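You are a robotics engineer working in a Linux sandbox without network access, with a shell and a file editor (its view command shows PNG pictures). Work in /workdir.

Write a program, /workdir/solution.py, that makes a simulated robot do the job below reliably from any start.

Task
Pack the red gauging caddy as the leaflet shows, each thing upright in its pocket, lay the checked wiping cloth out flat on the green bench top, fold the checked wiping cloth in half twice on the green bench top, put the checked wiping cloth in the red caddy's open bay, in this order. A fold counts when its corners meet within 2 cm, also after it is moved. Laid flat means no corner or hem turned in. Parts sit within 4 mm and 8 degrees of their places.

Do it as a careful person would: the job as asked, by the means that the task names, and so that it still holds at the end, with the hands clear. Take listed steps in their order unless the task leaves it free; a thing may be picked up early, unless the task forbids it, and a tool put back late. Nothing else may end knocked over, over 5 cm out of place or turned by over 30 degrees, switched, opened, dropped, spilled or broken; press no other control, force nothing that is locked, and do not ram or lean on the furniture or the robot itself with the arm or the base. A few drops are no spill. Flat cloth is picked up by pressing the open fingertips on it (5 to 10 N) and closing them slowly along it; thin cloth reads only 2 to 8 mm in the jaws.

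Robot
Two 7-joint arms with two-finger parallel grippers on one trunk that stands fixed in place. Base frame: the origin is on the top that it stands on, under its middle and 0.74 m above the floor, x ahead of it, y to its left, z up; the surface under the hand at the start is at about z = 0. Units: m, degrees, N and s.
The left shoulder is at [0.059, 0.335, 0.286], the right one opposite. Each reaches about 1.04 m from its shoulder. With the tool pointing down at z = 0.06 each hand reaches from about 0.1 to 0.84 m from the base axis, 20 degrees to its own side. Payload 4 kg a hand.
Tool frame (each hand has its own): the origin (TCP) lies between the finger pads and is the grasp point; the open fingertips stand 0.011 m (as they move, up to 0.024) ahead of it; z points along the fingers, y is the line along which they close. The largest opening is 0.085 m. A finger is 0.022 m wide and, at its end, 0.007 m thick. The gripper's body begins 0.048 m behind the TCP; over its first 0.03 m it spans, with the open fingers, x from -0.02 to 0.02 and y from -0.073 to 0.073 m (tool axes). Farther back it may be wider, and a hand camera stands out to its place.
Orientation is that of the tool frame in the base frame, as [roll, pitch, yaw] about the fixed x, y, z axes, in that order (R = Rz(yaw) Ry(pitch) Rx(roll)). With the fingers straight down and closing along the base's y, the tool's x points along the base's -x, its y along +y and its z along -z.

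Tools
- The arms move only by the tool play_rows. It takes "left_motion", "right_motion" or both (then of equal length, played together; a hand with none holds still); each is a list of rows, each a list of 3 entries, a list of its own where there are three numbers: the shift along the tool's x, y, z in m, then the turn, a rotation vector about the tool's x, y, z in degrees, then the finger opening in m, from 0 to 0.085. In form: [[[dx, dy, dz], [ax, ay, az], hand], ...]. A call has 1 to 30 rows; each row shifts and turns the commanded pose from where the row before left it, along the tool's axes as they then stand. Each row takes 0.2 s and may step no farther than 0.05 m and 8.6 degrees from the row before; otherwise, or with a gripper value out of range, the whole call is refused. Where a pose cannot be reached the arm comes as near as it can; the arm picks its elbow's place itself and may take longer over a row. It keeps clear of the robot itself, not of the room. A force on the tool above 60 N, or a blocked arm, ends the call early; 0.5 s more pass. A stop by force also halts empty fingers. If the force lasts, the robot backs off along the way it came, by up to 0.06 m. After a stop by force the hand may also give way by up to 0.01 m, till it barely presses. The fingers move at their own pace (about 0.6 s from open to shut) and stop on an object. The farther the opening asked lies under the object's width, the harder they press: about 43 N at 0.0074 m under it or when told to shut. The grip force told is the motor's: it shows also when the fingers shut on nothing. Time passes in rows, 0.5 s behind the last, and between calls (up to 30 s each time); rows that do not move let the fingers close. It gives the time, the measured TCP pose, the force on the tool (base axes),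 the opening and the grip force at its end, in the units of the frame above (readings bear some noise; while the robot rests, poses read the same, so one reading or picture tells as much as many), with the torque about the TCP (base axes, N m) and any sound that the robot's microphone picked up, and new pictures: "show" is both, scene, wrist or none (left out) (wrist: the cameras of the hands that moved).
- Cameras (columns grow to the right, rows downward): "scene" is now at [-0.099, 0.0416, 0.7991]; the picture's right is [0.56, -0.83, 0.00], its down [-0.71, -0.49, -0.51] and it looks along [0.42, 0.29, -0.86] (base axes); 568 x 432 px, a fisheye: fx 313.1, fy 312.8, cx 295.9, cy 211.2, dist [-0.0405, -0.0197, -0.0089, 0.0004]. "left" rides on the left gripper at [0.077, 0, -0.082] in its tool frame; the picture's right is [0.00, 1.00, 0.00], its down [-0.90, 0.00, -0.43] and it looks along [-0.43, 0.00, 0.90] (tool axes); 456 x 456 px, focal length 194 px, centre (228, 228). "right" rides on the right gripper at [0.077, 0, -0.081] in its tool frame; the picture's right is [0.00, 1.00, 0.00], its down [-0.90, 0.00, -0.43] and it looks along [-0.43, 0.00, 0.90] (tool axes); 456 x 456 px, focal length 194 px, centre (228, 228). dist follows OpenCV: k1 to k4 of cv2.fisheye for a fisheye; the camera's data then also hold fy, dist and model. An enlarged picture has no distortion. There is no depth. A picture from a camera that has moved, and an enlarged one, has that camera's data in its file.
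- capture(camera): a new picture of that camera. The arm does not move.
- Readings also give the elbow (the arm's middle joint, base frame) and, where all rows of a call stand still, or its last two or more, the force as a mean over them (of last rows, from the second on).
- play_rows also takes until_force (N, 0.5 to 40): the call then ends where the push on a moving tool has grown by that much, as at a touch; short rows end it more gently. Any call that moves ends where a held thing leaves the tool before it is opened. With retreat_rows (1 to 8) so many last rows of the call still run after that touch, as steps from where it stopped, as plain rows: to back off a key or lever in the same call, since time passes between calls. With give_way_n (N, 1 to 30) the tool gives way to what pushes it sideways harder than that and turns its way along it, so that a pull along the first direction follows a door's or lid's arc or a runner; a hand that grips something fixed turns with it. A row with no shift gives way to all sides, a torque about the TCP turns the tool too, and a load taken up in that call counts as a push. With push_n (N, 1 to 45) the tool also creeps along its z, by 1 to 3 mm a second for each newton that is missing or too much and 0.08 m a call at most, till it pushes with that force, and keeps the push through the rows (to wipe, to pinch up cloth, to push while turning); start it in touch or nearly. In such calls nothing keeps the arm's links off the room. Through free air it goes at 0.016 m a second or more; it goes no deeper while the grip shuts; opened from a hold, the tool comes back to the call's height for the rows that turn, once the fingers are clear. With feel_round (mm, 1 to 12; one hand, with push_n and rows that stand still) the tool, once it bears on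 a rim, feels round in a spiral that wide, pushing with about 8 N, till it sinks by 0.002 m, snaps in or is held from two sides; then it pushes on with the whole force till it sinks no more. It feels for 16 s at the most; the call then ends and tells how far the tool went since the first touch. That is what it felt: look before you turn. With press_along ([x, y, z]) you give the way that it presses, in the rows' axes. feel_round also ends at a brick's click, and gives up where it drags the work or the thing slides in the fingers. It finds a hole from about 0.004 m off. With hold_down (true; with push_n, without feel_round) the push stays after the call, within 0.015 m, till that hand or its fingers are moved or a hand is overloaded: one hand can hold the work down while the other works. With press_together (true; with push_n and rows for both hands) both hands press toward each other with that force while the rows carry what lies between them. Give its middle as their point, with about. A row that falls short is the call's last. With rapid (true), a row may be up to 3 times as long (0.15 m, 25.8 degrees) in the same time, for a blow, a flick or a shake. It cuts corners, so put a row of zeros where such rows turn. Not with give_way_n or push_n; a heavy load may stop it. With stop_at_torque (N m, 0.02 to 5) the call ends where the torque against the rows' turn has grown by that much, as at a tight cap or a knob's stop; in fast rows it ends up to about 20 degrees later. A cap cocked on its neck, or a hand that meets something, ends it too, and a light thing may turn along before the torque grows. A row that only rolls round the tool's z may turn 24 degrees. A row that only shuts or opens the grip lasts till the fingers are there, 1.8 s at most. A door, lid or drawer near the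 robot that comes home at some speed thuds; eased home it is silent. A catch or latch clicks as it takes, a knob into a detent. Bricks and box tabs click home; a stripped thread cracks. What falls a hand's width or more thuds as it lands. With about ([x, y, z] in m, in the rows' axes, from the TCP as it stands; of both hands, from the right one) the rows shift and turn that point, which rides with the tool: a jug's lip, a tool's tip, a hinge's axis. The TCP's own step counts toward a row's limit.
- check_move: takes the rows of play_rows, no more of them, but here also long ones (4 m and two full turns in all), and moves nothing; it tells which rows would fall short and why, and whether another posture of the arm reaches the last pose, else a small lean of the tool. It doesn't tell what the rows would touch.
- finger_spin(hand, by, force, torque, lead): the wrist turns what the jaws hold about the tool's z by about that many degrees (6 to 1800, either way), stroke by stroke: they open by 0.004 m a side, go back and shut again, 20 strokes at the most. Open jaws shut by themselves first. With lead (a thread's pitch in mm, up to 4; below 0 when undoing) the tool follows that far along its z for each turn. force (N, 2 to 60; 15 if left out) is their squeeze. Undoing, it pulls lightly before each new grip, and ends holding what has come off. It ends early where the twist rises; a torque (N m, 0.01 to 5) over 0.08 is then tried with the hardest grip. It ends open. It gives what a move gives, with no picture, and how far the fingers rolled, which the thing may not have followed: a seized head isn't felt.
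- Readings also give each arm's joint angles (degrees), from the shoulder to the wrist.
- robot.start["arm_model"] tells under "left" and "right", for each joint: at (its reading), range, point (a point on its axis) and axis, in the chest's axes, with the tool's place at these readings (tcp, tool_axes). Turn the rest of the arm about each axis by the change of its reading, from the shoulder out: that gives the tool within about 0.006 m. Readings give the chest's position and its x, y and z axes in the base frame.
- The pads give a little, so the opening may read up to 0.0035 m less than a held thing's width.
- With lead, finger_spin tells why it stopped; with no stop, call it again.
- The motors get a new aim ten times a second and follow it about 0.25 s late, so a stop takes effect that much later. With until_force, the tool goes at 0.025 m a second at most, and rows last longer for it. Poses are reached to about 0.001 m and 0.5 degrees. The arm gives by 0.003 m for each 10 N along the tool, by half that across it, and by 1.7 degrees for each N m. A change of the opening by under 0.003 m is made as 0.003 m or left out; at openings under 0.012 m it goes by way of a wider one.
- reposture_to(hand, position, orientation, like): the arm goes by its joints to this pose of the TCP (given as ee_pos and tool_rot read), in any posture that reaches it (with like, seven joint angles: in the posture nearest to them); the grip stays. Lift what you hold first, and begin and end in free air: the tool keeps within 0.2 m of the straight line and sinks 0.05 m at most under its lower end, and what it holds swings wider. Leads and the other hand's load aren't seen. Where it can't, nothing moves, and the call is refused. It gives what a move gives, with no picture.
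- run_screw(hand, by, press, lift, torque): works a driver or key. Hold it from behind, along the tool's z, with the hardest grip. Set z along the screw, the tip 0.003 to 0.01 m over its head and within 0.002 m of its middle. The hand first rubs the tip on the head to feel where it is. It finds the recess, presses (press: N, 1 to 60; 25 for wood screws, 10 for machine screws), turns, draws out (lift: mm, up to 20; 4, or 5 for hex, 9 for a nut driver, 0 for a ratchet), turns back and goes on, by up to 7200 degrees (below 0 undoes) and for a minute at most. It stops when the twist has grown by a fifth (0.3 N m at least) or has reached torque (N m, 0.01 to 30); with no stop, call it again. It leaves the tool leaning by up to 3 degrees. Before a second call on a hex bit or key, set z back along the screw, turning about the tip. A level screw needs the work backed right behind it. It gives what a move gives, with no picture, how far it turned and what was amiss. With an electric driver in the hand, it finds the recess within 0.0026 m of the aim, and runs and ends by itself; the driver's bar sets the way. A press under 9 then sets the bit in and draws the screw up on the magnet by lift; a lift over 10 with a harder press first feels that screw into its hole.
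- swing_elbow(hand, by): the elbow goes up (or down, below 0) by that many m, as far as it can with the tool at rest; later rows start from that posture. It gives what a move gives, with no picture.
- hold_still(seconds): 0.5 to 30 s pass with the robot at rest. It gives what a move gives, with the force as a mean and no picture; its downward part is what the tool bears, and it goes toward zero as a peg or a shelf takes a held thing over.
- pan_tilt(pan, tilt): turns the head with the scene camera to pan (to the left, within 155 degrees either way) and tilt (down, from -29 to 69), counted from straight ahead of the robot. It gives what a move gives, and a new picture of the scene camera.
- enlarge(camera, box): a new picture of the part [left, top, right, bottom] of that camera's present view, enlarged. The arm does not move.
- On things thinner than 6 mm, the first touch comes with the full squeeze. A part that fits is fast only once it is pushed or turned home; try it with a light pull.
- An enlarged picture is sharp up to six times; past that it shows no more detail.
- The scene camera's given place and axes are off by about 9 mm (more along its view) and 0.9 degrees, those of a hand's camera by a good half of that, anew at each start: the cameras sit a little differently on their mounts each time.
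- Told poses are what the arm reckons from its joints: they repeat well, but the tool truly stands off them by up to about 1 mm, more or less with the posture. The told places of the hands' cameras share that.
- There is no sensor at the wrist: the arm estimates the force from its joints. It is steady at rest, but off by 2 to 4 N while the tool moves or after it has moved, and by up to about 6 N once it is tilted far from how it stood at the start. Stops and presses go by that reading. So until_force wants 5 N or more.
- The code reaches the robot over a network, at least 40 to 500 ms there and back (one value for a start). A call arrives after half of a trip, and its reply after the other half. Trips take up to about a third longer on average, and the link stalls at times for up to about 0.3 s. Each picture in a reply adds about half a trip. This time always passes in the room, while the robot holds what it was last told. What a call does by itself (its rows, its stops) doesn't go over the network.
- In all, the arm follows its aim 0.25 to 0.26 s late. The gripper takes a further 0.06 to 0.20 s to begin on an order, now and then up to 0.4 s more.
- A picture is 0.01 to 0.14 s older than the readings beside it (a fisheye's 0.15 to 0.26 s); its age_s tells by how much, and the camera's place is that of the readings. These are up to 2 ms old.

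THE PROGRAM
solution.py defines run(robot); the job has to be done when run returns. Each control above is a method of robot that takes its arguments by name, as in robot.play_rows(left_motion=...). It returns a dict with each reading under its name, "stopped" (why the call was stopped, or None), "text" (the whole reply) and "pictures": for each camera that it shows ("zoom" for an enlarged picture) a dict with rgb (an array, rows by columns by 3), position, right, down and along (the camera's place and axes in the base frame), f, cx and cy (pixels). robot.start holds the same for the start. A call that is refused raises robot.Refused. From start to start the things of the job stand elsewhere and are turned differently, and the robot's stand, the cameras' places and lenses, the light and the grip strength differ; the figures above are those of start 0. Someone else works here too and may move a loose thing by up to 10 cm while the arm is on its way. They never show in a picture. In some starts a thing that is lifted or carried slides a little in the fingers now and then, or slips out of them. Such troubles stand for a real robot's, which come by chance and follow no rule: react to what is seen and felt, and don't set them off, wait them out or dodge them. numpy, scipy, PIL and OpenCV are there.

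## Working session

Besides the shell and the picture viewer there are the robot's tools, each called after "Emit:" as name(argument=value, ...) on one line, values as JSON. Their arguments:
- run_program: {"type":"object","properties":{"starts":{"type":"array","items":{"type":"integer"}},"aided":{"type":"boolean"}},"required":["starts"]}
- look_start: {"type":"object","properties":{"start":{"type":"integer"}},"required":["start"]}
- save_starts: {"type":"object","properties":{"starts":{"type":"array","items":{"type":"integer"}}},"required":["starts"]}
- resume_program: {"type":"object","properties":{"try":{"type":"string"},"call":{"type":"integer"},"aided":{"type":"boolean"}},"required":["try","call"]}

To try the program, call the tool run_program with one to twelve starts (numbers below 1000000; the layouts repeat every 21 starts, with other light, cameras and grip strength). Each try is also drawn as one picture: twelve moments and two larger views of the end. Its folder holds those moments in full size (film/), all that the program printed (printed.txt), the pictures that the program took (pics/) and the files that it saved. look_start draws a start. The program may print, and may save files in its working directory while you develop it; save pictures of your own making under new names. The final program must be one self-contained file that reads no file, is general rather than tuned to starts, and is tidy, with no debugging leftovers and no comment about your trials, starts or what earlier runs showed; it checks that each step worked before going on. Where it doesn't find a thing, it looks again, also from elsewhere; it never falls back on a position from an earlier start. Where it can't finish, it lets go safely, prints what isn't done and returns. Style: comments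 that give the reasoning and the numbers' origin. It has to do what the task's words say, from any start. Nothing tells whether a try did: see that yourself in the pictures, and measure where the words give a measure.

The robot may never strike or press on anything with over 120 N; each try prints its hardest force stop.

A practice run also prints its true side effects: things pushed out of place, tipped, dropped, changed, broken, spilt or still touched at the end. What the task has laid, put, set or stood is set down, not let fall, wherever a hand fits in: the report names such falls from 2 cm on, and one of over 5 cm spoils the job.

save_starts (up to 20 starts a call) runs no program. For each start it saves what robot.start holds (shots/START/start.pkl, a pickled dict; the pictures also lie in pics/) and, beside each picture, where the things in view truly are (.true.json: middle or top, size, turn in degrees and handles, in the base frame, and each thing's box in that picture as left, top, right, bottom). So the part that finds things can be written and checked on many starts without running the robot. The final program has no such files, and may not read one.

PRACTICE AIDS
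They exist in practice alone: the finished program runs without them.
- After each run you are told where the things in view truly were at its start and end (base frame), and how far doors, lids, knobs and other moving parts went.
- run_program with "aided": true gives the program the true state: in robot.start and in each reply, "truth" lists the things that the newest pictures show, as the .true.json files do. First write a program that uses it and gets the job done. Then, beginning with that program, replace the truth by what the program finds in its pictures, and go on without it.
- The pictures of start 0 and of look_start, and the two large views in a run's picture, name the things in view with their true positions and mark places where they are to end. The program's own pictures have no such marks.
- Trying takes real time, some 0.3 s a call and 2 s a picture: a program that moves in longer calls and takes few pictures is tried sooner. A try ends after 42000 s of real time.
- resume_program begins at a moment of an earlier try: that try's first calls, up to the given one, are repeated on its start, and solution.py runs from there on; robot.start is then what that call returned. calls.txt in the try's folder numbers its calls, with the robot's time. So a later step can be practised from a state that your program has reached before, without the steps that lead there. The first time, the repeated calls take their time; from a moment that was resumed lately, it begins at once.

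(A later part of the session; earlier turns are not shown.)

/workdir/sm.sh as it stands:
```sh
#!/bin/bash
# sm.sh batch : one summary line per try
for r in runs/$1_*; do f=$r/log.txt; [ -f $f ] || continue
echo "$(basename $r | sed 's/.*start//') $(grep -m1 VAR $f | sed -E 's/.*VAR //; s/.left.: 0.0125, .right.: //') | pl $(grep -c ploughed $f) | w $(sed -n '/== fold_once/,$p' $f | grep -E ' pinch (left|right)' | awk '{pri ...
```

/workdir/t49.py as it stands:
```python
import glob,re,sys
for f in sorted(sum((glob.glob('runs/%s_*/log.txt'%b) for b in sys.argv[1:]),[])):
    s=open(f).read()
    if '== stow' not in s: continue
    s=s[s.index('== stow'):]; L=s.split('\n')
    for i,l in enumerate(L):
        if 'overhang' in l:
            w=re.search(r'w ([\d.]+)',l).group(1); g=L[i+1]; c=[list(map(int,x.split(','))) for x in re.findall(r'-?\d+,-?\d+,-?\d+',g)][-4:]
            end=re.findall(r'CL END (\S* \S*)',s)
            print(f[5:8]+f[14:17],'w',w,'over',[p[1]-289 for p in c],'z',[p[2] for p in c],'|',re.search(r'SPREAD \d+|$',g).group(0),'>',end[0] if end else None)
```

Emit:
run_program(starts=[201,202,203,204,205,206,207,208,209,210,211,212], aided=true)

```text
start 201: the program ran to its end; ended at 786 s after 458 calls; force stops 0; side effects: none; picture: runs/062_start201/film.png
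truly, at the start (base frame, m): dip bottle middle [0.404, -0.063, 0.048], turned 123.0 degrees; dip bottle middle [0.175, 0.047, 0.048], turned -69.0 degrees; dip tape middle [0.319, 0.089, 0.032], turned -109.0 degrees; water paste tub middle [0.264, -0.077, 0.026], turned 173.0 degrees; fuel paste tub middle [0.094, 0.24, 0.029], turned -76.0 degrees; dip weight middle [0.136, 0.152, 0.044], turned -63.0 degrees; safety torch middle [0.227, 0.179, 0.048], turned 124.0 degrees; cased thermometer middle [0.117, -0.018, 0.072], turned -135.0 degrees; checked wiping cloth middle [0.521, 0.656, 0.004], its own corners [[0.482, 0.7, 0.002], [0.303, 0.618, 0.014], [0.61, 0.639, 0.002], [0.733, 0.682, 0.001]], 69% lying open; green bench top top [0.403, 0.304, 0.0], turned -135.0 degrees; red caddy's open bay top [0.218, 0.425, 0.004], turned -135.0 degrees; leaflet middle [0.553, 0.225, 0.133], turned -133.0 degrees; gauging caddy middle [0.269, 0.375, 0.019], turned -135.0 degrees
truly, at the end (base frame, m): dip bottle middle [0.368, 0.284, 0.056], turned 169.0 degrees; dip bottle middle [0.411, 0.328, 0.056], turned -7.0 degrees; dip tape middle [0.31, 0.232, 0.04], turned -135.0 degrees; water paste tub middle [0.36, 0.382, 0.034], turned -110.0 degrees; fuel paste tub middle [0.324, 0.345, 0.037], turned -155.0 degrees; dip weight middle [0.287, 0.317, 0.052], turned -78.0 degrees; safety torch middle [0.26, 0.284, 0.056], turned -165.0 degrees; cased thermometer middle [0.316, 0.283, 0.076], turned 83.0 degrees; checked wiping cloth middle [0.225, 0.423, 0.009], its own corners [[0.328, 0.424, 0.005], [0.324, 0.425, 0.011], [0.336, 0.421, 0.007], [0.334, 0.425, 0.007]], 26% lying open; green bench top top [0.403, 0.304, 0.0], turned -135.0 degrees; red caddy's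 open bay top [0.218, 0.425, 0.004], turned -135.0 degrees

start 202: the program ran to its end; ended at 612 s after 303 calls; force stops 0; side effects: none; picture: runs/062_start202/film.png
truly, at the start (base frame, m): dip bottle middle [0.343, -0.045, 0.048], turned 13.0 degrees; dip bottle middle [0.17, 0.125, 0.048], turned 94.0 degrees; dip tape middle [0.158, 0.255, 0.032], turned 46.0 degrees; water paste tub middle [0.269, 0.145, 0.026], turned -164.0 degrees; fuel paste tub middle [0.109, 0.199, 0.029], turned -40.0 degrees; dip weight middle [0.272, 0.014, 0.044], turned -14.0 degrees; safety torch middle [0.233, 0.207, 0.048], turned -128.0 degrees; cased thermometer middle [0.117, -0.018, 0.072], turned -135.0 degrees; checked wiping cloth middle [0.525, 0.609, 0.004], its own corners [[0.493, 0.657, 0.002], [0.304, 0.601, 0.014], [0.611, 0.578, 0.002], [0.739, 0.605, 0.001]], 69% lying open; green bench top top [0.403, 0.304, 0.0], turned -135.0 degrees; red caddy's open bay top [0.218, 0.425, 0.004], turned -135.0 degrees; leaflet middle [0.563, 0.187, 0.133], turned -125.0 degrees; gauging caddy middle [0.269, 0.375, 0.019], turned -135.0 degrees
truly, at the end (base frame, m): dip bottle middle [0.411, 0.327, 0.056], turned 58.0 degrees; dip bottle middle [0.367, 0.284, 0.056], turned -175.0 degrees; dip tape middle [0.31, 0.231, 0.04], turned 45.0 degrees; water paste tub middle [0.361, 0.381, 0.034], turned -120.0 degrees; fuel paste tub middle [0.324, 0.344, 0.037], turned 95.0 degrees; dip weight middle [0.287, 0.317, 0.052], turned 48.0 degrees; safety torch middle [0.26, 0.284, 0.056], turned -69.0 degrees; cased thermometer middle [0.316, 0.283, 0.076], turned -58.0 degrees; checked wiping cloth middle [0.222, 0.425, 0.009], its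 own corners [[0.325, 0.425, 0.005], [0.32, 0.434, 0.012], [0.334, 0.429, 0.008], [0.331, 0.429, 0.006]], 27% lying open; green bench top top [0.403, 0.304, 0.0], turned -135.0 degrees; red caddy's open bay top [0.219, 0.425, 0.004], turned -135.0 degrees

start 203: the program ran to its end; ended at 486 s after 306 calls; force stops 0; side effects: none; picture: runs/062_start203/film.png
truly, at the start (base frame, m): dip bottle middle [0.239, 0.181, 0.048], turned -25.0 degrees; dip bottle middle [0.107, 0.249, 0.048], turned -29.0 degrees; dip tape middle [0.019, 0.093, 0.032], turned -107.0 degrees; water paste tub middle [0.205, 0.087, 0.026], turned -116.0 degrees; fuel paste tub middle [0.031, 0.182, 0.029], turned -144.0 degrees; dip weight middle [0.282, 0.131, 0.044], turned -162.0 degrees; safety torch middle [0.266, -0.054, 0.048], turned 46.0 degrees; cased thermometer middle [0.117, -0.018, 0.072], turned -135.0 degrees; checked wiping cloth middle [0.525, 0.646, 0.004], its own corners [[0.478, 0.68, 0.002], [0.321, 0.561, 0.014], [0.617, 0.647, 0.002], [0.727, 0.718, 0.001]], 69% lying open; green bench top top [0.403, 0.304, 0.0], turned -135.0 degrees; red caddy's open bay top [0.218, 0.425, 0.004], turned -135.0 degrees; leaflet middle [0.593, 0.222, 0.133], turned -128.0 degrees; gauging caddy middle [0.269, 0.375, 0.019], turned -135.0 degrees
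truly, at the end (base frame, m): dip bottle middle [0.411, 0.329, 0.056], turned 20.0 degrees; dip bottle middle [0.368, 0.285, 0.056], turned -45.0 degrees; dip tape middle [0.31, 0.231, 0.04], turned -135.0 degrees; water paste tub middle [0.361, 0.382, 0.034], turned -56.0 degrees; fuel paste tub middle [0.324, 0.345, 0.037], turned -8.0 degrees; dip weight middle [0.287, 0.317, 0.052], turned -116.0 degrees; safety torch middle [0.26, 0.285, 0.056], turned 136.0 degrees; cased thermometer middle [0.316, 0.284, 0.076], turned -60.0 degrees; checked wiping cloth middle [0.221, 0.423, 0.009], its own corners [[0.325, 0.426, 0.005], [0.32, 0.434, 0.01], [0.332, 0.43, 0.008], [0.33, 0.428, 0.007]], 26% lying open; green bench top top [0.403, 0.304, 0.0], turned -135.0 degrees; red caddy's open bay top [0.218, 0.425, 0.004], turned -135.0 degrees

start 204: the program ran to its end; ended at 613 s after 303 calls; force stops 0; side effects: none; picture: runs/062_start204/film.png
truly, at the start (base frame, m): dip bottle middle [0.144, 0.283, 0.048], turned -111.0 degrees; dip bottle middle [0.151, -0.139, 0.048], turned 76.0 degrees; dip tape middle [0.057, 0.176, 0.032], turned -18.0 degrees; water paste tub middle [0.194, 0.19, 0.026], turned 51.0 degrees; fuel paste tub middle [0.253, -0.045, 0.029], turned 27.0 degrees; dip weight middle [0.279, 0.136, 0.044], turned 41.0 degrees; safety torch middle [0.202, 0.045, 0.048], turned 47.0 degrees; cased thermometer middle [0.117, -0.018, 0.072], turned -135.0 degrees; checked wiping cloth middle [0.554, 0.628, 0.004], its own corners [[0.506, 0.661, 0.002], [0.352, 0.539, 0.014], [0.646, 0.632, 0.002], [0.754, 0.705, 0.001]], 70% lying open; green bench top top [0.403, 0.304, 0.0], turned -135.0 degrees; red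 caddy's open bay top [0.218, 0.425, 0.004], turned -135.0 degrees; leaflet middle [0.514, 0.101, 0.133], turned -138.0 degrees; gauging caddy middle [0.269, 0.375, 0.019], turned -135.0 degrees
truly, at the end (base frame, m): dip bottle middle [0.368, 0.284, 0.056], turned 175.0 degrees; dip bottle middle [0.411, 0.327, 0.056], turned 150.0 degrees; dip tape middle [0.309, 0.232, 0.04], turned -135.0 degrees; water paste tub middle [0.361, 0.381, 0.034], turned 96.0 degrees; fuel paste tub middle [0.324, 0.344, 0.037], turned 162.0 degrees; dip weight middle [0.288, 0.316, 0.052], turned 86.0 degrees; safety torch middle [0.26, 0.284, 0.056], turned 137.0 degrees; cased thermometer middle [0.315, 0.284, 0.076], turned -60.0 degrees; checked wiping cloth middle [0.223, 0.424, 0.009], its own corners [[0.331, 0.427, 0.005], [0.32, 0.433, 0.01], [0.331, 0.429, 0.007], [0.332, 0.434, 0.006]], 27% lying open; green bench top top [0.403, 0.304, 0.0], turned -135.0 degrees; red caddy's open bay top [0.218, 0.425, 0.004], turned -135.0 degrees

start 205: the program ran to its end; ended at 610 s after 302 calls; force stops 0; side effects: none; picture: runs/062_start205/film.png
truly, at the start (base frame, m): dip bottle middle [0.032, 0.205, 0.048], turned -151.0 degrees; dip bottle middle [0.232, -0.05, 0.048], turned 80.0 degrees; dip tape middle [0.14, 0.284, 0.032], turned 1.0 degrees; water paste tub middle [0.085, 0.143, 0.026], turned -55.0 degrees; fuel paste tub middle [0.266, 0.14, 0.029], turned -77.0 degrees; dip weight middle [0.294, 0.071, 0.044], turned -30.0 degrees; safety torch middle [0.217, -0.158, 0.048], turned -101.0 degrees; cased thermometer middle [0.117, -0.018, 0.072], turned -135.0 degrees; checked wiping cloth middle [0.501, 0.638, 0.004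], its own corners [[0.462, 0.682, 0.002], [0.283, 0.6, 0.014], [0.59, 0.621, 0.002], [0.714, 0.664, 0.001]], 69% lying open; green bench top top [0.403, 0.304, 0.0], turned -135.0 degrees; red caddy's open bay top [0.218, 0.425, 0.004], turned -135.0 degrees; leaflet middle [0.572, 0.194, 0.133], turned -123.0 degrees; gauging caddy middle [0.269, 0.375, 0.019], turned -135.0 degrees
truly, at the end (base frame, m): dip bottle middle [0.368, 0.284, 0.056], turned -111.0 degrees; dip bottle middle [0.412, 0.328, 0.056], turned 144.0 degrees; dip tape middle [0.31, 0.232, 0.04], turned -135.0 degrees; water paste tub middle [0.361, 0.381, 0.034], turned 81.0 degrees; fuel paste tub middle [0.324, 0.345, 0.037], turned 28.0 degrees; dip weight middle [0.288, 0.316, 0.052], turned 30.0 degrees; safety torch middle [0.261, 0.284, 0.056], turned -11.0 degrees; cased thermometer middle [0.316, 0.283, 0.076], turned -57.0 degrees; checked wiping cloth middle [0.22, 0.424, 0.009], its own corners [[0.326, 0.423, 0.005], [0.319, 0.437, 0.01], [0.329, 0.429, 0.006], [0.328, 0.433, 0.005]], 26% lying open; green bench top top [0.403, 0.304, 0.0], turned -135.0 degrees; red caddy's open bay top [0.218, 0.425, 0.004], turned -135.0 degrees

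start 206: the program ran to its end; ended at 502 s after 298 calls; force stops 0; side effects: none; picture: runs/062_start206/film.png
truly, at the start (base frame, m): dip bottle middle [0.254, 0.161, 0.048], turned -105.0 degrees; dip bottle middle [0.131, 0.076, 0.048], turned 149.0 degrees; dip tape middle [0.229, -0.015, 0.032], turned 49.0 degrees; water paste tub middle [0.11, 0.185, 0.026], turned -101.0 degrees; fuel paste tub middle [0.192, 0.121, 0.029], turned -144.0 degrees; dip weight middle [0.142, 0.275, 0.044], turned -171.0 degrees; safety torch middle [0.13, -0.147, 0.048], turned -151.0 degrees; cased thermometer middle [0.117, -0.018, 0.072], turned -135.0 degrees; checked wiping cloth middle [0.515, 0.634, 0.004], its own corners [[0.467, 0.667, 0.002], [0.315, 0.542, 0.014], [0.606, 0.639, 0.002], [0.714, 0.715, 0.001]], 70% lying open; green bench top top [0.403, 0.304, 0.0], turned -135.0 degrees; red caddy's open bay top [0.218, 0.425, 0.004], turned -135.0 degrees; leaflet middle [0.524, 0.15, 0.133], turned -139.0 degrees; gauging caddy middle [0.269, 0.375, 0.019], turned -135.0 degrees
truly, at the end (base frame, m): dip bottle middle [0.411, 0.328, 0.056], turned -60.0 degrees; dip bottle middle [0.368, 0.284, 0.056], turned -150.0 degrees; dip tape middle [0.31, 0.232, 0.04], turned 45.0 degrees; water paste tub middle [0.361, 0.382, 0.034], turned 34.0 degrees; fuel paste tub middle [0.324, 0.345, 0.037], turned -22.0 degrees; dip weight middle [0.287, 0.318, 0.052], turned -111.0 degrees; safety torch middle [0.261, 0.284, 0.056], turned -74.0 degrees; cased thermometer middle [0.316, 0.283, 0.076], turned -60.0 degrees; checked wiping cloth middle [0.22, 0.427, 0.01], its own corners [[0.325, 0.426, 0.005], [0.316, 0.431, 0.013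], [0.33, 0.427, 0.008], [0.331, 0.43, 0.007]], 26% lying open; green bench top top [0.403, 0.304, 0.0], turned -135.0 degrees; red caddy's open bay top [0.218, 0.425, 0.004], turned -135.0 degrees

start 207: the program ran to its end; ended at 1088 s after 633 calls; force stops 0; side effects: none; picture: runs/062_start207/film.png
truly, at the start (base frame, m): dip bottle middle [0.041, 0.16, 0.048], turned 38.0 degrees; dip bottle middle [0.192, -0.09, 0.048], turned 118.0 degrees; dip tape middle [0.125, 0.218, 0.032], turned 89.0 degrees; water paste tub middle [0.137, 0.08, 0.026], turned 14.0 degrees; fuel paste tub middle [0.235, 0.012, 0.029], turned -79.0 degrees; dip weight middle [0.058, 0.053, 0.044], turned 1.0 degrees; safety torch middle [0.219, 0.145, 0.048], turned 135.0 degrees; cased thermometer middle [0.117, -0.018, 0.072], turned -135.0 degrees; checked wiping cloth middle [0.558, 0.614, 0.004], its own corners [[0.515, 0.654, 0.002], [0.345, 0.554, 0.014], [0.649, 0.605, 0.002], [0.767, 0.662, 0.001]], 70% lying open; green bench top top [0.403, 0.304, 0.0], turned -135.0 degrees; red caddy's open bay top [0.218, 0.425, 0.004], turned -135.0 degrees; leaflet middle [0.472, 0.167, 0.133], turned -133.0 degrees; gauging caddy middle [0.269, 0.375, 0.019], turned -135.0 degrees
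truly, at the end (base frame, m): dip bottle middle [0.026, 0.242, 0.023], turned -16.0 degrees; dip bottle middle [0.411, 0.327, 0.056], turned -167.0 degrees; dip tape middle [0.125, 0.218, 0.032], turned 89.0 degrees; water paste tub middle [0.137, 0.08, 0.026], turned 14.0 degrees; fuel paste tub middle [0.235, 0.012, 0.029], turned -79.0 degrees; dip weight middle [0.058, 0.053, 0.044], turned 1.0 degrees; safety torch middle [0.219, 0.145, 0.048], turned 135.0 degrees; cased thermometer middle [0.117, -0.018, 0.072], turned -135.0 degrees; checked wiping cloth middle [0.558, 0.614, 0.004], its own corners [[0.515, 0.654, 0.002], [0.345, 0.554, 0.014], [0.649, 0.605, 0.002], [0.767, 0.662, 0.001]], 70% lying open; green bench top top [0.403, 0.304, 0.0], turned -135.0 degrees

start 208: the program ran to its end; ended at 495 s after 302 calls; force stops 0; side effects: none; picture: runs/062_start208/film.png
truly, at the start (base frame, m): dip bottle middle [0.166, 0.055, 0.048], turned 125.0 degrees; dip bottle middle [0.173, -0.113, 0.048], turned 146.0 degrees; dip tape middle [0.14, 0.213, 0.032], turned -45.0 degrees; water paste tub middle [0.203, 0.203, 0.026], turned -59.0 degrees; fuel paste tub middle [0.267, 0.016, 0.029], turned 100.0 degrees; dip weight middle [0.337, 0.11, 0.044], turned 24.0 degrees; safety torch middle [0.075, 0.231, 0.048], turned -97.0 degrees; cased thermometer middle [0.117, -0.018, 0.072], turned -135.0 degrees; checked wiping cloth middle [0.52, 0.634, 0.004], its own corners [[0.469, 0.662, 0.002], [0.33, 0.522, 0.014], [0.611, 0.647, 0.002], [0.711, 0.733, 0.001]], 69% lying open; green bench top top [0.403, 0.304, 0.0], turned -135.0 degrees; red caddy's open bay top [0.218, 0.425, 0.004], turned -135.0 degrees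; leaflet middle [0.555, 0.248, 0.133], turned -133.0 degrees; gauging caddy middle [0.269, 0.375, 0.019], turned -135.0 degrees
truly, at the end (base frame, m): dip bottle middle [0.367, 0.284, 0.056], turned -160.0 degrees; dip bottle middle [0.412, 0.328, 0.056], turned -139.0 degrees; dip tape middle [0.31, 0.231, 0.04], turned -134.0 degrees; water paste tub middle [0.361, 0.382, 0.034], turned -14.0 degrees; fuel paste tub middle [0.324, 0.344, 0.037], turned -139.0 degrees; dip weight middle [0.288, 0.316, 0.052], turned 144.0 degrees; safety torch middle [0.261, 0.284, 0.056], turned 8.0 degrees; cased thermometer middle [0.316, 0.283, 0.076], turned -60.0 degrees; checked wiping cloth middle [0.223, 0.424, 0.009], its own corners [[0.33, 0.426, 0.005], [0.32, 0.439, 0.011], [0.333, 0.431, 0.008], [0.333, 0.43, 0.007]], 27% lying open; green bench top top [0.403, 0.304, 0.0], turned -135.0 degrees; red caddy's open bay top [0.218, 0.425, 0.004], turned -135.0 degrees

start 209: the program ran to its end; ended at 467 s after 300 calls; force stops 0; side effects: none; picture: runs/062_start209/film.png
truly, at the start (base frame, m): dip bottle middle [0.288, -0.087, 0.048], turned 45.0 degrees; dip bottle middle [0.241, -0.032, 0.048], turned -39.0 degrees; dip tape middle [0.276, 0.138, 0.032], turned -13.0 degrees; water paste tub middle [0.211, 0.216, 0.026], turned 57.0 degrees; fuel paste tub middle [0.177, 0.049, 0.029], turned -161.0 degrees; dip weight middle [0.126, 0.237, 0.044], turned 69.0 degrees; safety torch middle [0.13, 0.105, 0.048], turned 17.0 degrees; cased thermometer middle [0.117, -0.018, 0.072], turned -135.0 degrees; checked wiping cloth middle [0.528, 0.59, 0.004], its own corners [[0.486, 0.631, 0.002], [0.315, 0.532, 0.014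], [0.619, 0.58, 0.002], [0.738, 0.635, 0.001]], 69% lying open; green bench top top [0.403, 0.304, 0.0], turned -135.0 degrees; red caddy's open bay top [0.218, 0.425, 0.004], turned -135.0 degrees; gauging caddy middle [0.269, 0.375, 0.019], turned -135.0 degrees; leaflet middle [0.545, 0.137, 0.133], turned -130.0 degrees
truly, at the end (base frame, m): dip bottle middle [0.411, 0.329, 0.056], turned 105.0 degrees; dip bottle middle [0.368, 0.285, 0.056], turned 36.0 degrees; dip tape middle [0.31, 0.232, 0.04], turned 45.0 degrees; water paste tub middle [0.361, 0.381, 0.034], turned 102.0 degrees; fuel paste tub middle [0.324, 0.346, 0.037], turned -26.0 degrees; dip weight middle [0.287, 0.317, 0.052], turned 144.0 degrees; safety torch middle [0.26, 0.285, 0.056], turned 107.0 degrees; cased thermometer middle [0.316, 0.284, 0.076], turned -60.0 degrees; checked wiping cloth middle [0.22, 0.426, 0.009], its own corners [[0.325, 0.424, 0.005], [0.318, 0.432, 0.011], [0.332, 0.43, 0.007], [0.331, 0.427, 0.006]], 27% lying open; green bench top top [0.403, 0.304, 0.0], turned -135.0 degrees; red caddy's open bay top [0.218, 0.425, 0.004], turned -135.0 degrees

start 210: the program ran to its end; ended at 458 s after 293 calls; force stops 0; side effects: none; picture: runs/062_start210/film.png
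truly, at the start (base frame, m): dip bottle middle [0.298, 0.128, 0.048], turned -137.0 degrees; dip bottle middle [0.243, 0.079, 0.048], turned -117.0 degrees; dip tape middle [0.052, 0.214, 0.032], turned -108.0 degrees; water paste tub middle [0.218, -0.088, 0.026], turned 87.0 degrees; fuel paste tub middle [0.141, 0.153, 0.029], turned -145.0 degrees; dip weight middle [0.173, 0.233, 0.044], turned -79.0 degrees; safety torch middle [0.194, 0.035, 0.048], turned 150.0 degrees; cased thermometer middle [0.117, -0.018, 0.072], turned -135.0 degrees; checked wiping cloth middle [0.543, 0.629, 0.004], its own corners [[0.5, 0.668, 0.002], [0.331, 0.567, 0.014], [0.634, 0.62, 0.002], [0.752, 0.679, 0.001]], 69% lying open; green bench top top [0.403, 0.304, 0.0], turned -135.0 degrees; red caddy's open bay top [0.218, 0.425, 0.004], turned -135.0 degrees; leaflet middle [0.519, 0.106, 0.133], turned -142.0 degrees; gauging caddy middle [0.269, 0.375, 0.019], turned -135.0 degrees
truly, at the end (base frame, m): dip bottle middle [0.412, 0.328, 0.056], turned -92.0 degrees; dip bottle middle [0.368, 0.284, 0.056], turned -72.0 degrees; dip tape middle [0.311, 0.232, 0.04], turned -135.0 degrees; water paste tub middle [0.361, 0.382, 0.034], turned 161.0 degrees; fuel paste tub middle [0.324, 0.345, 0.037], turned -26.0 degrees; dip weight middle [0.288, 0.317, 0.052], turned -19.0 degrees; safety torch middle [0.261, 0.284, 0.056], turned -120.0 degrees; cased thermometer middle [0.316, 0.283, 0.076], turned -60.0 degrees; checked wiping cloth middle [0.222, 0.428, 0.011], its own corners [[0.328, 0.421, 0.005], [0.317, 0.436, 0.01], [0.329, 0.431, 0.008], [0.334, 0.424, 0.007]], 25% lying open; green bench top top [0.403, 0.304, 0.0], turned -135.0 degrees; red caddy's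 open bay top [0.219, 0.425, 0.004], turned -135.0 degrees

start 211: the program ran to its end; ended at 534 s after 323 calls; force stops 0; side effects: none; picture: runs/062_start211/film.png
truly, at the start (base frame, m): dip bottle middle [0.311, 0.118, 0.048], turned -59.0 degrees; dip bottle middle [0.179, -0.044, 0.048], turned -111.0 degrees; dip tape middle [0.153, 0.183, 0.032], turned 154.0 degrees; water paste tub middle [0.243, 0.081, 0.026], turned 42.0 degrees; fuel paste tub middle [0.04, 0.237, 0.029], turned -153.0 degrees; dip weight middle [0.225, 0.148, 0.044], turned -175.0 degrees; safety torch middle [0.179, 0.099, 0.048], turned 155.0 degrees; cased thermometer middle [0.117, -0.018, 0.072], turned -135.0 degrees; checked wiping cloth middle [0.512, 0.63, 0.004], its own corners [[0.464, 0.663, 0.002], [0.312, 0.537, 0.014], [0.604, 0.635, 0.002], [0.711, 0.711, 0.001]], 69% lying open; green bench top top [0.403, 0.304, 0.0], turned -135.0 degrees; red caddy's open bay top [0.218, 0.425, 0.004], turned -135.0 degrees; leaflet middle [0.533, 0.13, 0.133], turned -134.0 degrees; gauging caddy middle [0.269, 0.375, 0.019], turned -135.0 degrees
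truly, at the end (base frame, m): dip bottle middle [0.412, 0.328, 0.056], turned -14.0 degrees; dip bottle middle [0.368, 0.284, 0.056], turned -36.0 degrees; dip tape middle [0.31, 0.232, 0.04], turned 45.0 degrees; water paste tub middle [0.36, 0.381, 0.034], turned 81.0 degrees; fuel paste tub middle [0.323, 0.346, 0.037], turned -18.0 degrees; dip weight middle [0.288, 0.317, 0.052], turned -130.0 degrees; safety torch middle [0.26, 0.285, 0.056], turned -115.0 degrees; cased thermometer middle [0.316, 0.284, 0.076], turned -60.0 degrees; checked wiping cloth middle [0.222, 0.424, 0.01], its own corners [[0.328, 0.42, 0.005], [0.319, 0.43, 0.01], [0.332, 0.424, 0.008], [0.333, 0.421, 0.007]], 27% lying open; green bench top top [0.403, 0.304, 0.0], turned -135.0 degrees; red caddy's open bay top [0.218, 0.425, 0.004], turned -135.0 degrees

start 212: the program ran to its end; ended at 519 s after 323 calls; force stops 0; side effects: none; picture: runs/062_start212/film.png
truly, at the start (base frame, m): dip bottle middle [0.305, 0.135, 0.048], turned -130.0 degrees; dip bottle middle [0.101, 0.233, 0.048], turned -79.0 degrees; dip tape middle [0.121, 0.073, 0.032], turned 85.0 degrees; water paste tub middle [0.2, 0.139, 0.026], turned 61.0 degrees; fuel paste tub middle [0.194, 0.004, 0.029], turned -86.0 degrees; dip weight middle [0.23, 0.082, 0.044], turned 33.0 degrees; safety torch middle [0.261, -0.026, 0.048], turned 18.0 degrees; cased thermometer middle [0.117, -0.018, 0.072], turned -135.0 degrees; checked wiping cloth middle [0.519, 0.596, 0.004], its own corners [[0.47, 0.629, 0.002], [0.317, 0.506, 0.014], [0.61, 0.599, 0.002], [0.719, 0.673, 0.001]], 69% lying open; green bench top top [0.403, 0.304, 0.0], turned -135.0 degrees; red caddy's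 open bay top [0.218, 0.425, 0.004], turned -135.0 degrees; leaflet middle [0.489, 0.114, 0.133], turned -136.0 degrees; gauging caddy middle [0.269, 0.375, 0.019], turned -135.0 degrees
truly, at the end (base frame, m): dip bottle middle [0.412, 0.328, 0.056], turned -85.0 degrees; dip bottle middle [0.368, 0.284, 0.056], turned -94.0 degrees; dip tape middle [0.31, 0.232, 0.04], turned 45.0 degrees; water paste tub middle [0.361, 0.381, 0.034], turned 121.0 degrees; fuel paste tub middle [0.324, 0.346, 0.037], turned 27.0 degrees; dip weight middle [0.288, 0.317, 0.052], turned 123.0 degrees; safety torch middle [0.261, 0.285, 0.056], turned 37.0 degrees; cased thermometer middle [0.316, 0.284, 0.076], turned -150.0 degrees; checked wiping cloth middle [0.222, 0.425, 0.009], its own corners [[0.325, 0.423, 0.005], [0.321, 0.434, 0.011], [0.334, 0.429, 0.008], [0.333, 0.427, 0.006]], 27% lying open; green bench top top [0.403, 0.304, 0.0], turned -135.0 degrees; red caddy's open bay top [0.218, 0.425, 0.004], turned -135.0 degrees
```

```bash
cd /workdir; ./sm.sh 062 | cut -c1-150; grep -h is_lopsided runs/062_*/log.txt | awk '{printf "%s ",$NF}'; echo; python t49.py 062; cut -c1-175 runs/062_start207/log.txt | head -150
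```

```text
201  | pl 0 | w l2.9 r2.5 | M1 -5,-8 -1,-4 | 12 13 13 | stowed True 
202  | pl 0 | w l2.4 r2.4 | M1 -4,-9 -1,-5 | 13 14 15 | stowed True 
203  | pl 0 | w l2.3 r2.0 | M1 -4,-6 -0,-5 | 10 13 13 | stowed True 
204  | pl 0 | w l3.6 r2.7 | M1 -4,-7 1,-1 | 10 10 13 | stowed True 
205  | pl 0 | w l3.6 r3.3 | M1 -1,-11 3,1 | 11 11 16 | stowed True 
206  | pl 0 | w l2.4 r2.4 | M1 -7,-7 -0,-6 | 13 13 16 | stowed True 
207  | pl 0 | w | M1  | |  GIVEUP the dip bottle is not in its pocket 
208  | pl 0 | w l3.9 r3.6 | M1 -4,-11 0,-2 | 12 11 17 | stowed True 
209  | pl 0 | w l2.4 r2.4 | M1 -7,-7 -1,-7 | 11 12 15 | stowed True 
210  | pl 0 | w l3.6 r2.1 | M1 -5,-5 1,-6 | 10 10 21 | stowed True 
211  | pl 0 | w l2.4 r2.7 | M1 -4,-7 -1,-6 | 10 11 17 | stowed True 
212  | pl 0 | w l4.8 r2.7 | M1 -6,-8 -1,-6 | 13 14 15 | stowed True 
False False False False False False False False False False False 
062201 w 4.0 over [15, 19, 27, 19] z [15, 0, 5, 5] | SPREAD 16 > SPREAD 13
062202 w 4.0 over [14, 15, 25, 19] z [16, -2, 3, 5] | SPREAD 18 > SPREAD 15
062203 w 4.1 over [16, 17, 24, 20] z [16, 1, 6, 7] | SPREAD 15 > SPREAD 13
062204 w 4.0 over [19, 16, 23, 18] z [12, 0, 3, 4] | SPREAD 13 > SPREAD 13
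062205 w 4.0 over [20, 14, 23, 16] z [8, 0, 3, 4] | SPREAD 10 > SPREAD 16
062206 w 4.0 over [12, 16, 23, 15] z [12, 0, 5, 5] | SPREAD 14 > SPREAD 16
062208 w 3.9 over [19, 14, 24, 21] z [18, 0, 3, 5] | SPREAD 19 > SPREAD 17
062209 w 4.0 over [10, 14, 21, 19] z [21, 1, 6, 7] | SPREAD 21 > SPREAD 15
062210 w 4.0 over [15, 16, 21, 20] z [13, 1, 3, 4] | SPREAD 13 > SPREAD 21
062211 w 4.1 over [17, 16, 22, 22] z [21, 1, 8, 10] | SPREAD 20 > SPREAD 17
062212 w 4.1 over [14, 16, 24, 19] z [10, 0, 2, 4] | SPREAD 14 > SPREAD 15
 24.1 calibrate [_ _ _] (278.7,368.9,0.0 y44.8) [0.004 0.004 0.008 0.008 0.008 0.008] -> [-2.3,4.8,-4.8,-2.1,0.3,-1.7 (269.7,373.8,0.0 y44.8) 0.9763]
 41.3 calibrate [_ _ _] (269.7,373.8,0.0 y44.8) [0.004 0.004 0.008 0.008 0.008 0.008] -> [-4.8,0.3,12.1,2.4,-1.7,0.2 (269.3,373.9,0.0 y45.0) 0.9796]
 41.3 calibrate [_] (269.3,373.9,0.0 y45.0) [0.006 0.006 0.012 0.012 0.012 0.012] True -> [-2.1,0.3,-5.5,-1.1,-2.5,3.6 (269.3,373.9,0.0 y45.0) 1]
 50.0 survey [('p tape', '1.7,-0.8'), ('bottle', '2.5,-1.8'), ('te tub', '2.2,-0.0'), (' torch', '2.1,-0.3'), ('te tub', '1.5,0.2'), ('ometer', '1.3,0.2'), ('weight', '2.8,-0.
 50.0 plan 0 [] -> [<dip bottle 193.2,-88.9,0.0> G(left tip42 sl7 tilt0 105>180 m13.4)]
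 60.9 confirm True err before 1.2,1.1 after 0.9,-1.1
 69.1 take <dip bottle 192.9,-91.1,0.0> G(left tip42 sl7 tilt0 105>180 m13.4) -> True
 74.4 locate_caddy (269.3,373.9,0.0 y45.0) 0 0.015 -> [(269.7,374.1,0.0 y45.0) 0.5487]
 74.4   held w 45.2 aim 412.2,327.3,71.8
 78.7    #54 left  412.9,327.7,71.9 w 45.2 F [0.4 0.4 1.2] stopped in row 3 (left hand): the force on the tool changed by as much
 78.7 put_in G(left tip42 sl7 tilt0 105>180 m13.4) 0 -> True
 81.9 is_seated left 0 -> True
 81.9 plan 1 [] -> [<dip bottle 43.5,158.2,0.0> G(left tip42 sl7 tilt-15 120>210 m12.6)]
 86.8 confirm True err before 2.5,-1.8 after 0.9,-2.1
 94.8    TRUE bottle tilt 90 55.0,224.0,23.0
 94.8    #67 left  42.7,155.9,174.7 w 37.1 F [0.8 0.5 0.5] stopped in row 6 (left hand): the held thing left the tool; the comman
 94.8 take <dip bottle 41.9,157.9,0.0> G(left tip42 sl7 tilt-15 120>210 m12.6) -> True
 96.3    TRUE bottle tilt 90 24.0,238.0,23.0
 97.9 set_down 43.5,155.3,65.9 heading 120 lean 15 [ 62.  -6. -19. 117.  -8.  83. -19.]
107.0    untwist left [-33.  22.  44.  74. -15.  90.  15.] > [-61.  19.  -1.  73.   0.  88.   1.] True
119.9    strays #84 tle/F0 0.728 y66 | bottle 0.431 y0 | tle/F0 0.287 y76 | bottle 0.177 y0
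123.6    strays #87 tle/F0 0.780 y66 | bottle 0.329 y0 | tle/F0 0.187 y88 | bottle 0.080 y0
123.6 examine dip bottle 29.0,240.8,0.0 True dip bottle/F0 (26.9,241.1,0.0 y66.0) err 1.0,-1.2,0.0 tilt 90 yaw -24.0
123.6 survey [('p tape', '2.5,-0.4'), ('te tub', '2.1,0.1'), (' torch', '2.1,-0.3'), ('te tub', '1.6,0.3'), ('ometer', '1.4,0.4'), ('weight', '3.2,-0.2'), ('bottle', '2.9,3.1'
123.6 plan 1 [] -> [None None]
123.6 make_way dip bottle/F0 (26.9,241.1,0.0 y66.0)
130.4    SHORT left 80.5,-110.6,-20.6 [-175.4, -39.7, -84.4, 83.4, -40.1, 97.0, 35.5]
137.1    untwist left [-175.  -34.  -90.   80.  -35.   96.   30.] > [-62.  20.  -1.  73.   0.  88.   0.] True
144.6    SHORT right 94.9,40.3,113.8 [112.1, 28.0, 32.3, 81.8, -5.7, 62.1, -92.4]
150.9    untwist right [111.  26.  32.  69.  -4.  77. -92.] > [47. 14.  4. 57. -3. 35.  2.] True
158.9    TRUE bottle tilt 90 23.0,238.0,23.0
160.5    TRUE bottle tilt 90 25.0,243.0,23.0
160.5    #100 right  16.7,180.4,28.6 w 0.0 F [-0.4 -1.9 -0.3] stopped in row 2 (right hand): the force on the tool changed by as muc
161.3    TRUE bottle tilt 90 24.0,243.0,23.0
162.5 nudge <dip bottle 26.9,241.1,0.0> -> True
167.4    TRUE bottle tilt 90 24.0,243.0,22.0
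167.4    TRUE bottle tilt 90 24.0,243.0,23.0
167.4    TRUE bottle tilt 90 24.0,243.0,22.0
167.4    TRUE bottle tilt 90 24.0,243.0,23.0
167.4    TRUE bottle tilt 90 24.0,243.0,22.0
167.4    TRUE bottle tilt 90 24.0,243.0,23.0
180.4    strays #116 tle/F0 0.727 y70 | bottle 0.429 y0 | tle/F0 0.268 y82 | bottle 0.157 y0
185.2    strays #119 tle/F0 0.874 y70 | bottle 0.350 y0 | tle/F0 0.333 y74 | bottle 0.183 y0
185.2 examine dip bottle 28.7,246.2,0.0 True dip bottle/F0 (26.5,246.5,0.0 y70.0) err 0.9,-1.0,0.0 tilt 90 yaw -20.0
185.2 survey [('p tape', '2.4,-0.6'), ('te tub', '2.1,0.1'), (' torch', '2.1,-0.3'), ('te tub', '1.6,0.3'), ('ometer', '1.5,0.5'), ('weight', '3.1,-0.2'), ('bottle', '2.5,3.5'
185.2 plan 1 [] -> [None None]
185.2 make_way dip bottle/F0 (26.5,246.5,0.0 y70.0)
190.2    SHORT left -392.5,-89.1,-66.8 [175.2, 29.5, -89.9, 102.0, 26.8, 74.6, 3.2]
206.8    untwist left [173.  27. -94.  92.  23.  85.   6.] > [-61.  20.   0.  73.  -0.  88.   1.] True
218.2    TRUE bottle tilt 90 25.0,243.0,23.0
218.2    #131 right  14.5,181.7,29.4 w 0.0 F [ 0.3 -2.7  2.5] stopped in row 2 (right hand): the force on the tool changed by as muc
220.2 nudge <dip bottle 26.5,246.5,0.0> -> True
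237.9    strays #147 tle/F0 0.726 y72 | bottle 0.426 y0 | tle/F0 0.283 y82 | bottle 0.166 y0
242.7    strays #150 tle/F0 0.878 y72 | bottle 0.348 y0 | tle/F0 0.334 y76 | bottle 0.181 y0
242.7 examine dip bottle 29.1,246.1,0.0 True dip bottle/F0 (27.2,246.5,0.0 y72.0) err 0.7,-1.0,0.0 tilt 90 yaw -19.0
242.7 survey [('p tape', '2.4,-0.6'), ('te tub', '2.1,0.1'), (' torch', '2.1,-0.3'), ('te tub', '1.6,0.3'), ('ometer', '1.5,0.5'), ('weight', '3.2,-0.2'), ('bottle', '2.2,3.5'
242.7 plan 1 [] -> [None None]
242.7 make_way dip bottle/F0 (27.2,246.5,0.0 y72.0)
247.8    SHORT left -393.7,-88.0,-66.7 [175.3, 30.6, -91.0, 101.9, 28.0, 75.1, 1.9]
261.7    untwist left [174.  28. -95.  92.  25.  86.   4.] > [-60.  19.   1.  73.  -0.  88.   1.] True
272.7    #162 right  17.9,180.9,29.2 w 0.0 F [-0.4 -2.3  2.1] stopped in row 2 (right hand): the force on the tool changed by as muc
274.8 nudge <dip bottle 27.2,246.5,0.0> -> True
294.1    strays #179 tle/F0 0.724 y72 | bottle 0.425 y0 | tle/F0 0.278 y84 | bottle 0.164 y0
298.8    strays #182 tle/F0 0.879 y72 | tle/F0 0.372 y-92 | bottle 0.349 y0 | bottle 0.179 y0
298.8 examine dip bottle 28.7,246.3,0.0 True dip bottle/F0 (26.9,246.4,0.0 y72.0) err 0.4,-1.2,0.0 tilt 90 yaw -18.0
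298.8 survey [('p tape', '2.5,-0.4'), ('te tub', '2.1,0.1'), (' torch', '2.1,-0.3'), ('te tub', '1.6,0.3'), ('ometer', '1.5,0.5'), ('weight', '3.1,-0.2'), ('bottle', '1.9,3.4'
298.8 plan 1 [] -> [None None]
298.8 make_way dip bottle/F0 (26.9,246.4,0.0 y72.0)
303.7    SHORT left -391.6,-88.7,-65.9 [175.5, 27.6, -87.7, 101.8, 24.7, 73.9, 5.5]
317.6    untwist left [173.  25. -92.  92.  22.  85.   8.] > [-61.  19.  -0.  73.  -0.  88.   0.] True
328.9    TRUE bottle tilt 90 26.0,243.0,23.0
328.9    #194 right  17.7,180.7,29.4 w 0.0 F [ 0.8 -3.1  1.1] stopped in row 2 (right hand): the force on the tool changed by as muc
330.9 nudge <dip bottle 26.9,246.4,0.0> -> True
348.5    strays #210 tle/F0 0.728 y74 | bottle 0.428 y0 | tle/F0 0.287 y84 | bottle 0.171 y0
353.5    strays #213 tle/F0 0.894 y74 | bottle 0.352 y0 | tle/F0 0.337 y78 | bottle 0.182 y0
353.5 examine dip bottle 29.9,245.8,0.0 True dip bottle/F0 (27.8,245.6,0.0 y74.0) err 0.5,-1.9,0.0 tilt 90 yaw -17.0
353.5 survey [('p tape', '2.4,-0.6'), ('te tub', '2.1,-0.1'), (' torch', '2.1,-0.3'), ('te tub', '1.6,0.3'), ('ometer', '1.5,0.5'), ('weight', '3.1,-0.2'), ('bottle', '1.8,2.6
353.5 plan 1 [] -> [None None]
353.5 make_way dip bottle/F0 (27.8,245.6,0.0 y74.0)
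358.8    SHORT left -394.5,-87.6,-65.3 [175.2, 30.6, -91.3, 101.9, 28.3, 75.2, 1.2]
368.4    TRUE bottle tilt 90 26.0,242.0,23.0
372.6    untwist left [174.  28. -95.  92.  25.  86.   4.] > [-60.  20.   1.  73.  -0.  88.   1.] True
383.7    #225 right  20.9,180.3,29.1 w 0.0 F [ 0.  -1.5 -0.6] stopped in row 2 (right hand): the force on the tool changed by as muc
386.4 nudge <dip bottle 27.8,245.6,0.0> -> True
404.0    strays #241 tle/F0 0.722 y74 | bottle 0.419 y0 | tle/F0 0.276 y86 | bottle 0.163 y0
408.7    strays #244 tle/F0 0.891 y74 | tle/F0 0.360 y-92 | bottle 0.347 y0 | bottle 0.175 y0
408.7 examine dip bottle 29.7,245.9,0.0 True dip bottle/F0 (27.6,245.6,0.0 y74.0) err 0.3,-0.9,0.0 tilt 90 yaw -16.0
408.7 survey [('p tape', '2.4,-0.4'), ('te tub', '2.1,0.1'), (' torch', '2.1,-0.3'), ('te tub', '1.5,0.2'), ('ometer', '1.6,0.5'), ('weight', '3.1,-0.2'), ('bottle', '1.6,3.6'
408.7 plan 1 [] -> [None None]
408.7 make_way dip bottle/F0 (27.6,245.6,0.0 y74.0)
413.8    SHORT left -388.1,-87.3,-64.9 [175.2, 24.6, -85.3, 102.1, 21.6, 72.2, 8.6]
430.5    untwist left [172.  22. -90.  92.  18.  83.  11.] > [-61.  19.   0.  73.  -0.  87.   1.] True
442.1    #256 right  19.5,179.7,29.1 w 0.0 F [ 0.3 -2.5  1.1] stopped in row 1 (right hand): the force on the tool changed by as muc
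444.8 nudge <dip bottle 27.6,245.6,0.0> -> True
462.4    strays #272 tle/F0 0.723 y74 | bottle 0.420 y0 | tle/F0 0.272 y86 | bottle 0.161 y0
467.2    strays #275 tle/F0 0.903 y74 | bottle 0.351 y0 | tle/F0 0.336 y78 | bottle 0.181 y0
467.2 examine dip bottle 29.7,245.8,0.0 True dip bottle/F0 (27.3,245.6,0.0 y74.0) err 0.0,-0.9,0.0 tilt 90 yaw -16.0
467.2 survey [('p tape', '2.4,-0.6'), ('te tub', '2.1,0.1'), (' torch', '2.1,-0.3'), ('te tub', '1.6,0.3'), ('ometer', '1.6,0.4'), ('weight', '3.1,-0.2'), ('bottle', '1.3,3.6'
467.2 plan 1 [] -> [None None]
467.2 make_way dip bottle/F0 (27.3,245.6,0.0 y74.0)
472.1    SHORT left -394.2,-88.4,-66.1 [175.1, 29.1, -89.4, 101.8, 26.4, 74.5, 3.5]
486.7    untwist left [173.  26. -93.  92.  23.  85.   6.] > [-61.  19.  -0.  73.  -0.  88.   1.] True
498.4    #287 right  18.6,178.5,28.5 w 0.0 F [-0.9 -1.7 -1.3] stopped in row 1 (right hand): the force on the tool changed by as muc
500.4 nudge <dip bottle 27.3,245.6,0.0> -> True
518.0    strays #303 tle/F0 0.728 y76 | bottle 0.422 y0 | tle/F0 0.280 y86 | bottle 0.167 y0
522.7    strays #306 tle/F0 0.904 y76 | tle/F0 0.366 y-92 | bottle 0.349 y0 | bottle 0.183 y0
522.7 examine dip bottle 30.8,245.5,0.0 True dip bottle/F0 (28.5,245.3,0.0 y76.0) err 1.4,-1.3,0.0 tilt 90 yaw -15.0
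522.7 survey [('p tape', '2.4,-0.5'), ('te tub', '2.1,0.1'), (' torch', '2.1,-0.3'), ('te tub', '1.6,0.3'), ('ometer', '1.5,0.5'), ('weight', '3.1,-0.1'), ('bottle', '2.5,3.3'
522.7 plan 1 [] -> [None None]
522.7 make_way dip bottle/F0 (28.5,245.3,0.0 y76.0)
527.8    SHORT left -391.2,-89.0,-66.3 [175.5, 27.6, -88.0, 102.0, 25.1, 74.0, 4.5]
542.1    untwist left [173.  25. -92.  92.  22.  84.   7.] > [-60.  19.   1.  73.  -0.  88.   1.] True
553.1    TRUE bottle tilt 90 27.0,242.0,23.0
553.1    #318 right  24.1,179.4,29.1 w 0.0 F [ 0.2 -3.2  0.9] stopped in row 2 (right hand): the force on the tool changed by as muc
555.7 nudge <dip bottle 28.5,245.3,0.0> -> True
573.2    strays #334 tle/F0 0.730 y76 | bottle 0.426 y0 | tle/F0 0.275 y88 | bottle 0.164 y0
577.9    strays #337 tle/F0 0.902 y76 | tle/F0 0.357 y-92 | bottle 0.347 y0 | bottle 0.178 y0
577.9 examine dip bottle 30.8,245.4,0.0 True dip bottle/F0 (28.6,245.2,0.0 y76.0) err 0.5,-1.4,0.0 tilt 90 yaw -14.0
577.9 survey [('p tape', '2.4,-0.6'), ('te tub', '2.1,0.1'), (' torch', '2.1,-0.3'), ('te tub', '1.5,0.3'), ('ometer', '1.6,0.4'), ('weight', '3.1,-0.2'), ('bottle', '1.6,3.2'
577.9 plan 1 [] -> [None None]
577.9 make_way dip bottle/F0 (28.6,245.2,0.0 y76.0)
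583.3    SHORT left -390.1,-86.9,-65.2 [175.4, 27.4, -88.0, 101.9, 24.7, 73.6, 5.2]
597.1    untwist left [173.  25. -92.  92.  21.  84.   8.] > [-61.  19.   0.  73.  -0.  88.   1.] True
608.7    TRUE bottle tilt 90 28.0,242.0,23.0
608.7    #349 right  22.4,179.1,29.1 w 0.0 F [ 0.2 -1.3  1.1] stopped in row 1 (right hand): the force on the tool changed by as muc
611.4 nudge <dip bottle 28.6,245.2,0.0> -> True
629.8    strays #365 tle/F0 0.724 y76 | bottle 0.421 y0 | tle/F0 0.279 y88 | bottle 0.167 y0
634.6    strays #368 tle/F0 0.906 y76 | tle/F0 0.356 y-92 | bottle 0.349 y0 | bottle 0.177 y0
634.6 examine dip bottle 30.9,245.4,0.0 True dip bottle/F0 (28.7,245.2,0.0 y76.0) err -0.5,-1.4,0.0 tilt 90 yaw -13.0
634.6 survey [('p tape', '2.5,-0.4'), ('te tub', '2.1,0.1'), (' torch', '2.1,-0.3'), ('te tub', '1.5,0.3'), ('ometer', '1.6,0.5'), ('weight', '3.2,-0.2'), ('bottle', '0.7,3.2'
634.6 plan 1 [] -> [None None]
634.6 make_way dip bottle/F0 (28.7,245.2,0.0 y76.0)
639.6    SHORT left -396.2,-86.5,-65.7 [175.6, 25.6, -85.1, 101.6, 23.0, 72.6, 7.9]
650.0    TRUE bottle tilt 90 28.0,241.0,23.0
654.3    untwist left [173.  22. -89.  92.  19.  83.  11.] > [-61.  19.  -0.  73.  -0.  88.   1.] True
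665.3    #380 right  23.7,179.3,29.3 w 0.0 F [-2.  -1.9 -0.9] stopped in row 2 (right hand): the force on the tool changed by as muc
668.0 nudge <dip bottle 28.7,245.2,0.0> -> True
685.4    strays #396 tle/F0 0.728 y78 | bottle 0.420 y0 | tle/F0 0.283 y88 | bottle 0.168 y0
689.5    strays #399 tle/F0 0.758 y78 | tle/F0 0.325 y82 | bottle 0.313 y0 | bottle 0.184 y0
689.5 examine dip bottle 32.0,244.9,0.0 True dip bottle/F0 (30.4,245.3,0.0 y78.0) err 1.4,-0.3,0.0 tilt 90 yaw -13.0
689.5 survey [('p tape', '2.4,-0.5'), ('te tub', '2.1,0.1'), (' torch', '2.1,-0.3'), ('te tub', '1.6,0.3'), ('ometer', '1.5,0.5'), ('weight', '3.1,-0.2'), ('bottle', '2.4,4.3'
689.5 plan 1 [] -> [None None]
689.5 make_way dip bottle/F0 (30.4,245.3,0.0 y78.0)
709.8    TRUE bottle tilt 90 27.0,242.0,23.0
709.8    #407 right  4.8,184.0,29.5 w 0.0 F [-2.3 -1.8 -1. ] stopped in row 2 (right hand): the force on the tool changed by as muc
712.5 nudge <dip bottle 30.4,245.3,0.0> -> True
729.9    strays #423 tle/F0 0.725 y74 | bottle 0.425 y0 | tle/F0 0.277 y86 | bottle 0.165 y0
734.8    strays #426 tle/F0 0.894 y74 | tle/F0 0.360 y-92 | bottle 0.351 y0 | bottle 0.178 y0
734.8 examine dip bottle 30.4,245.6,0.0 True dip bottle/F0 (28.1,245.5,0.0 y74.0) err -0.2,-1.0,0.0 tilt 90 yaw -15.0
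734.8 survey [('p tape', '2.4,-0.6'), ('te tub', '2.1,0.1'), (' torch', '2.1,-0.3'), ('te tub', '1.6,0.3'), ('ometer', '1.6,0.5'), ('weight', '3.2,-0.2'), ('bottle', '1.1,3.5'
```

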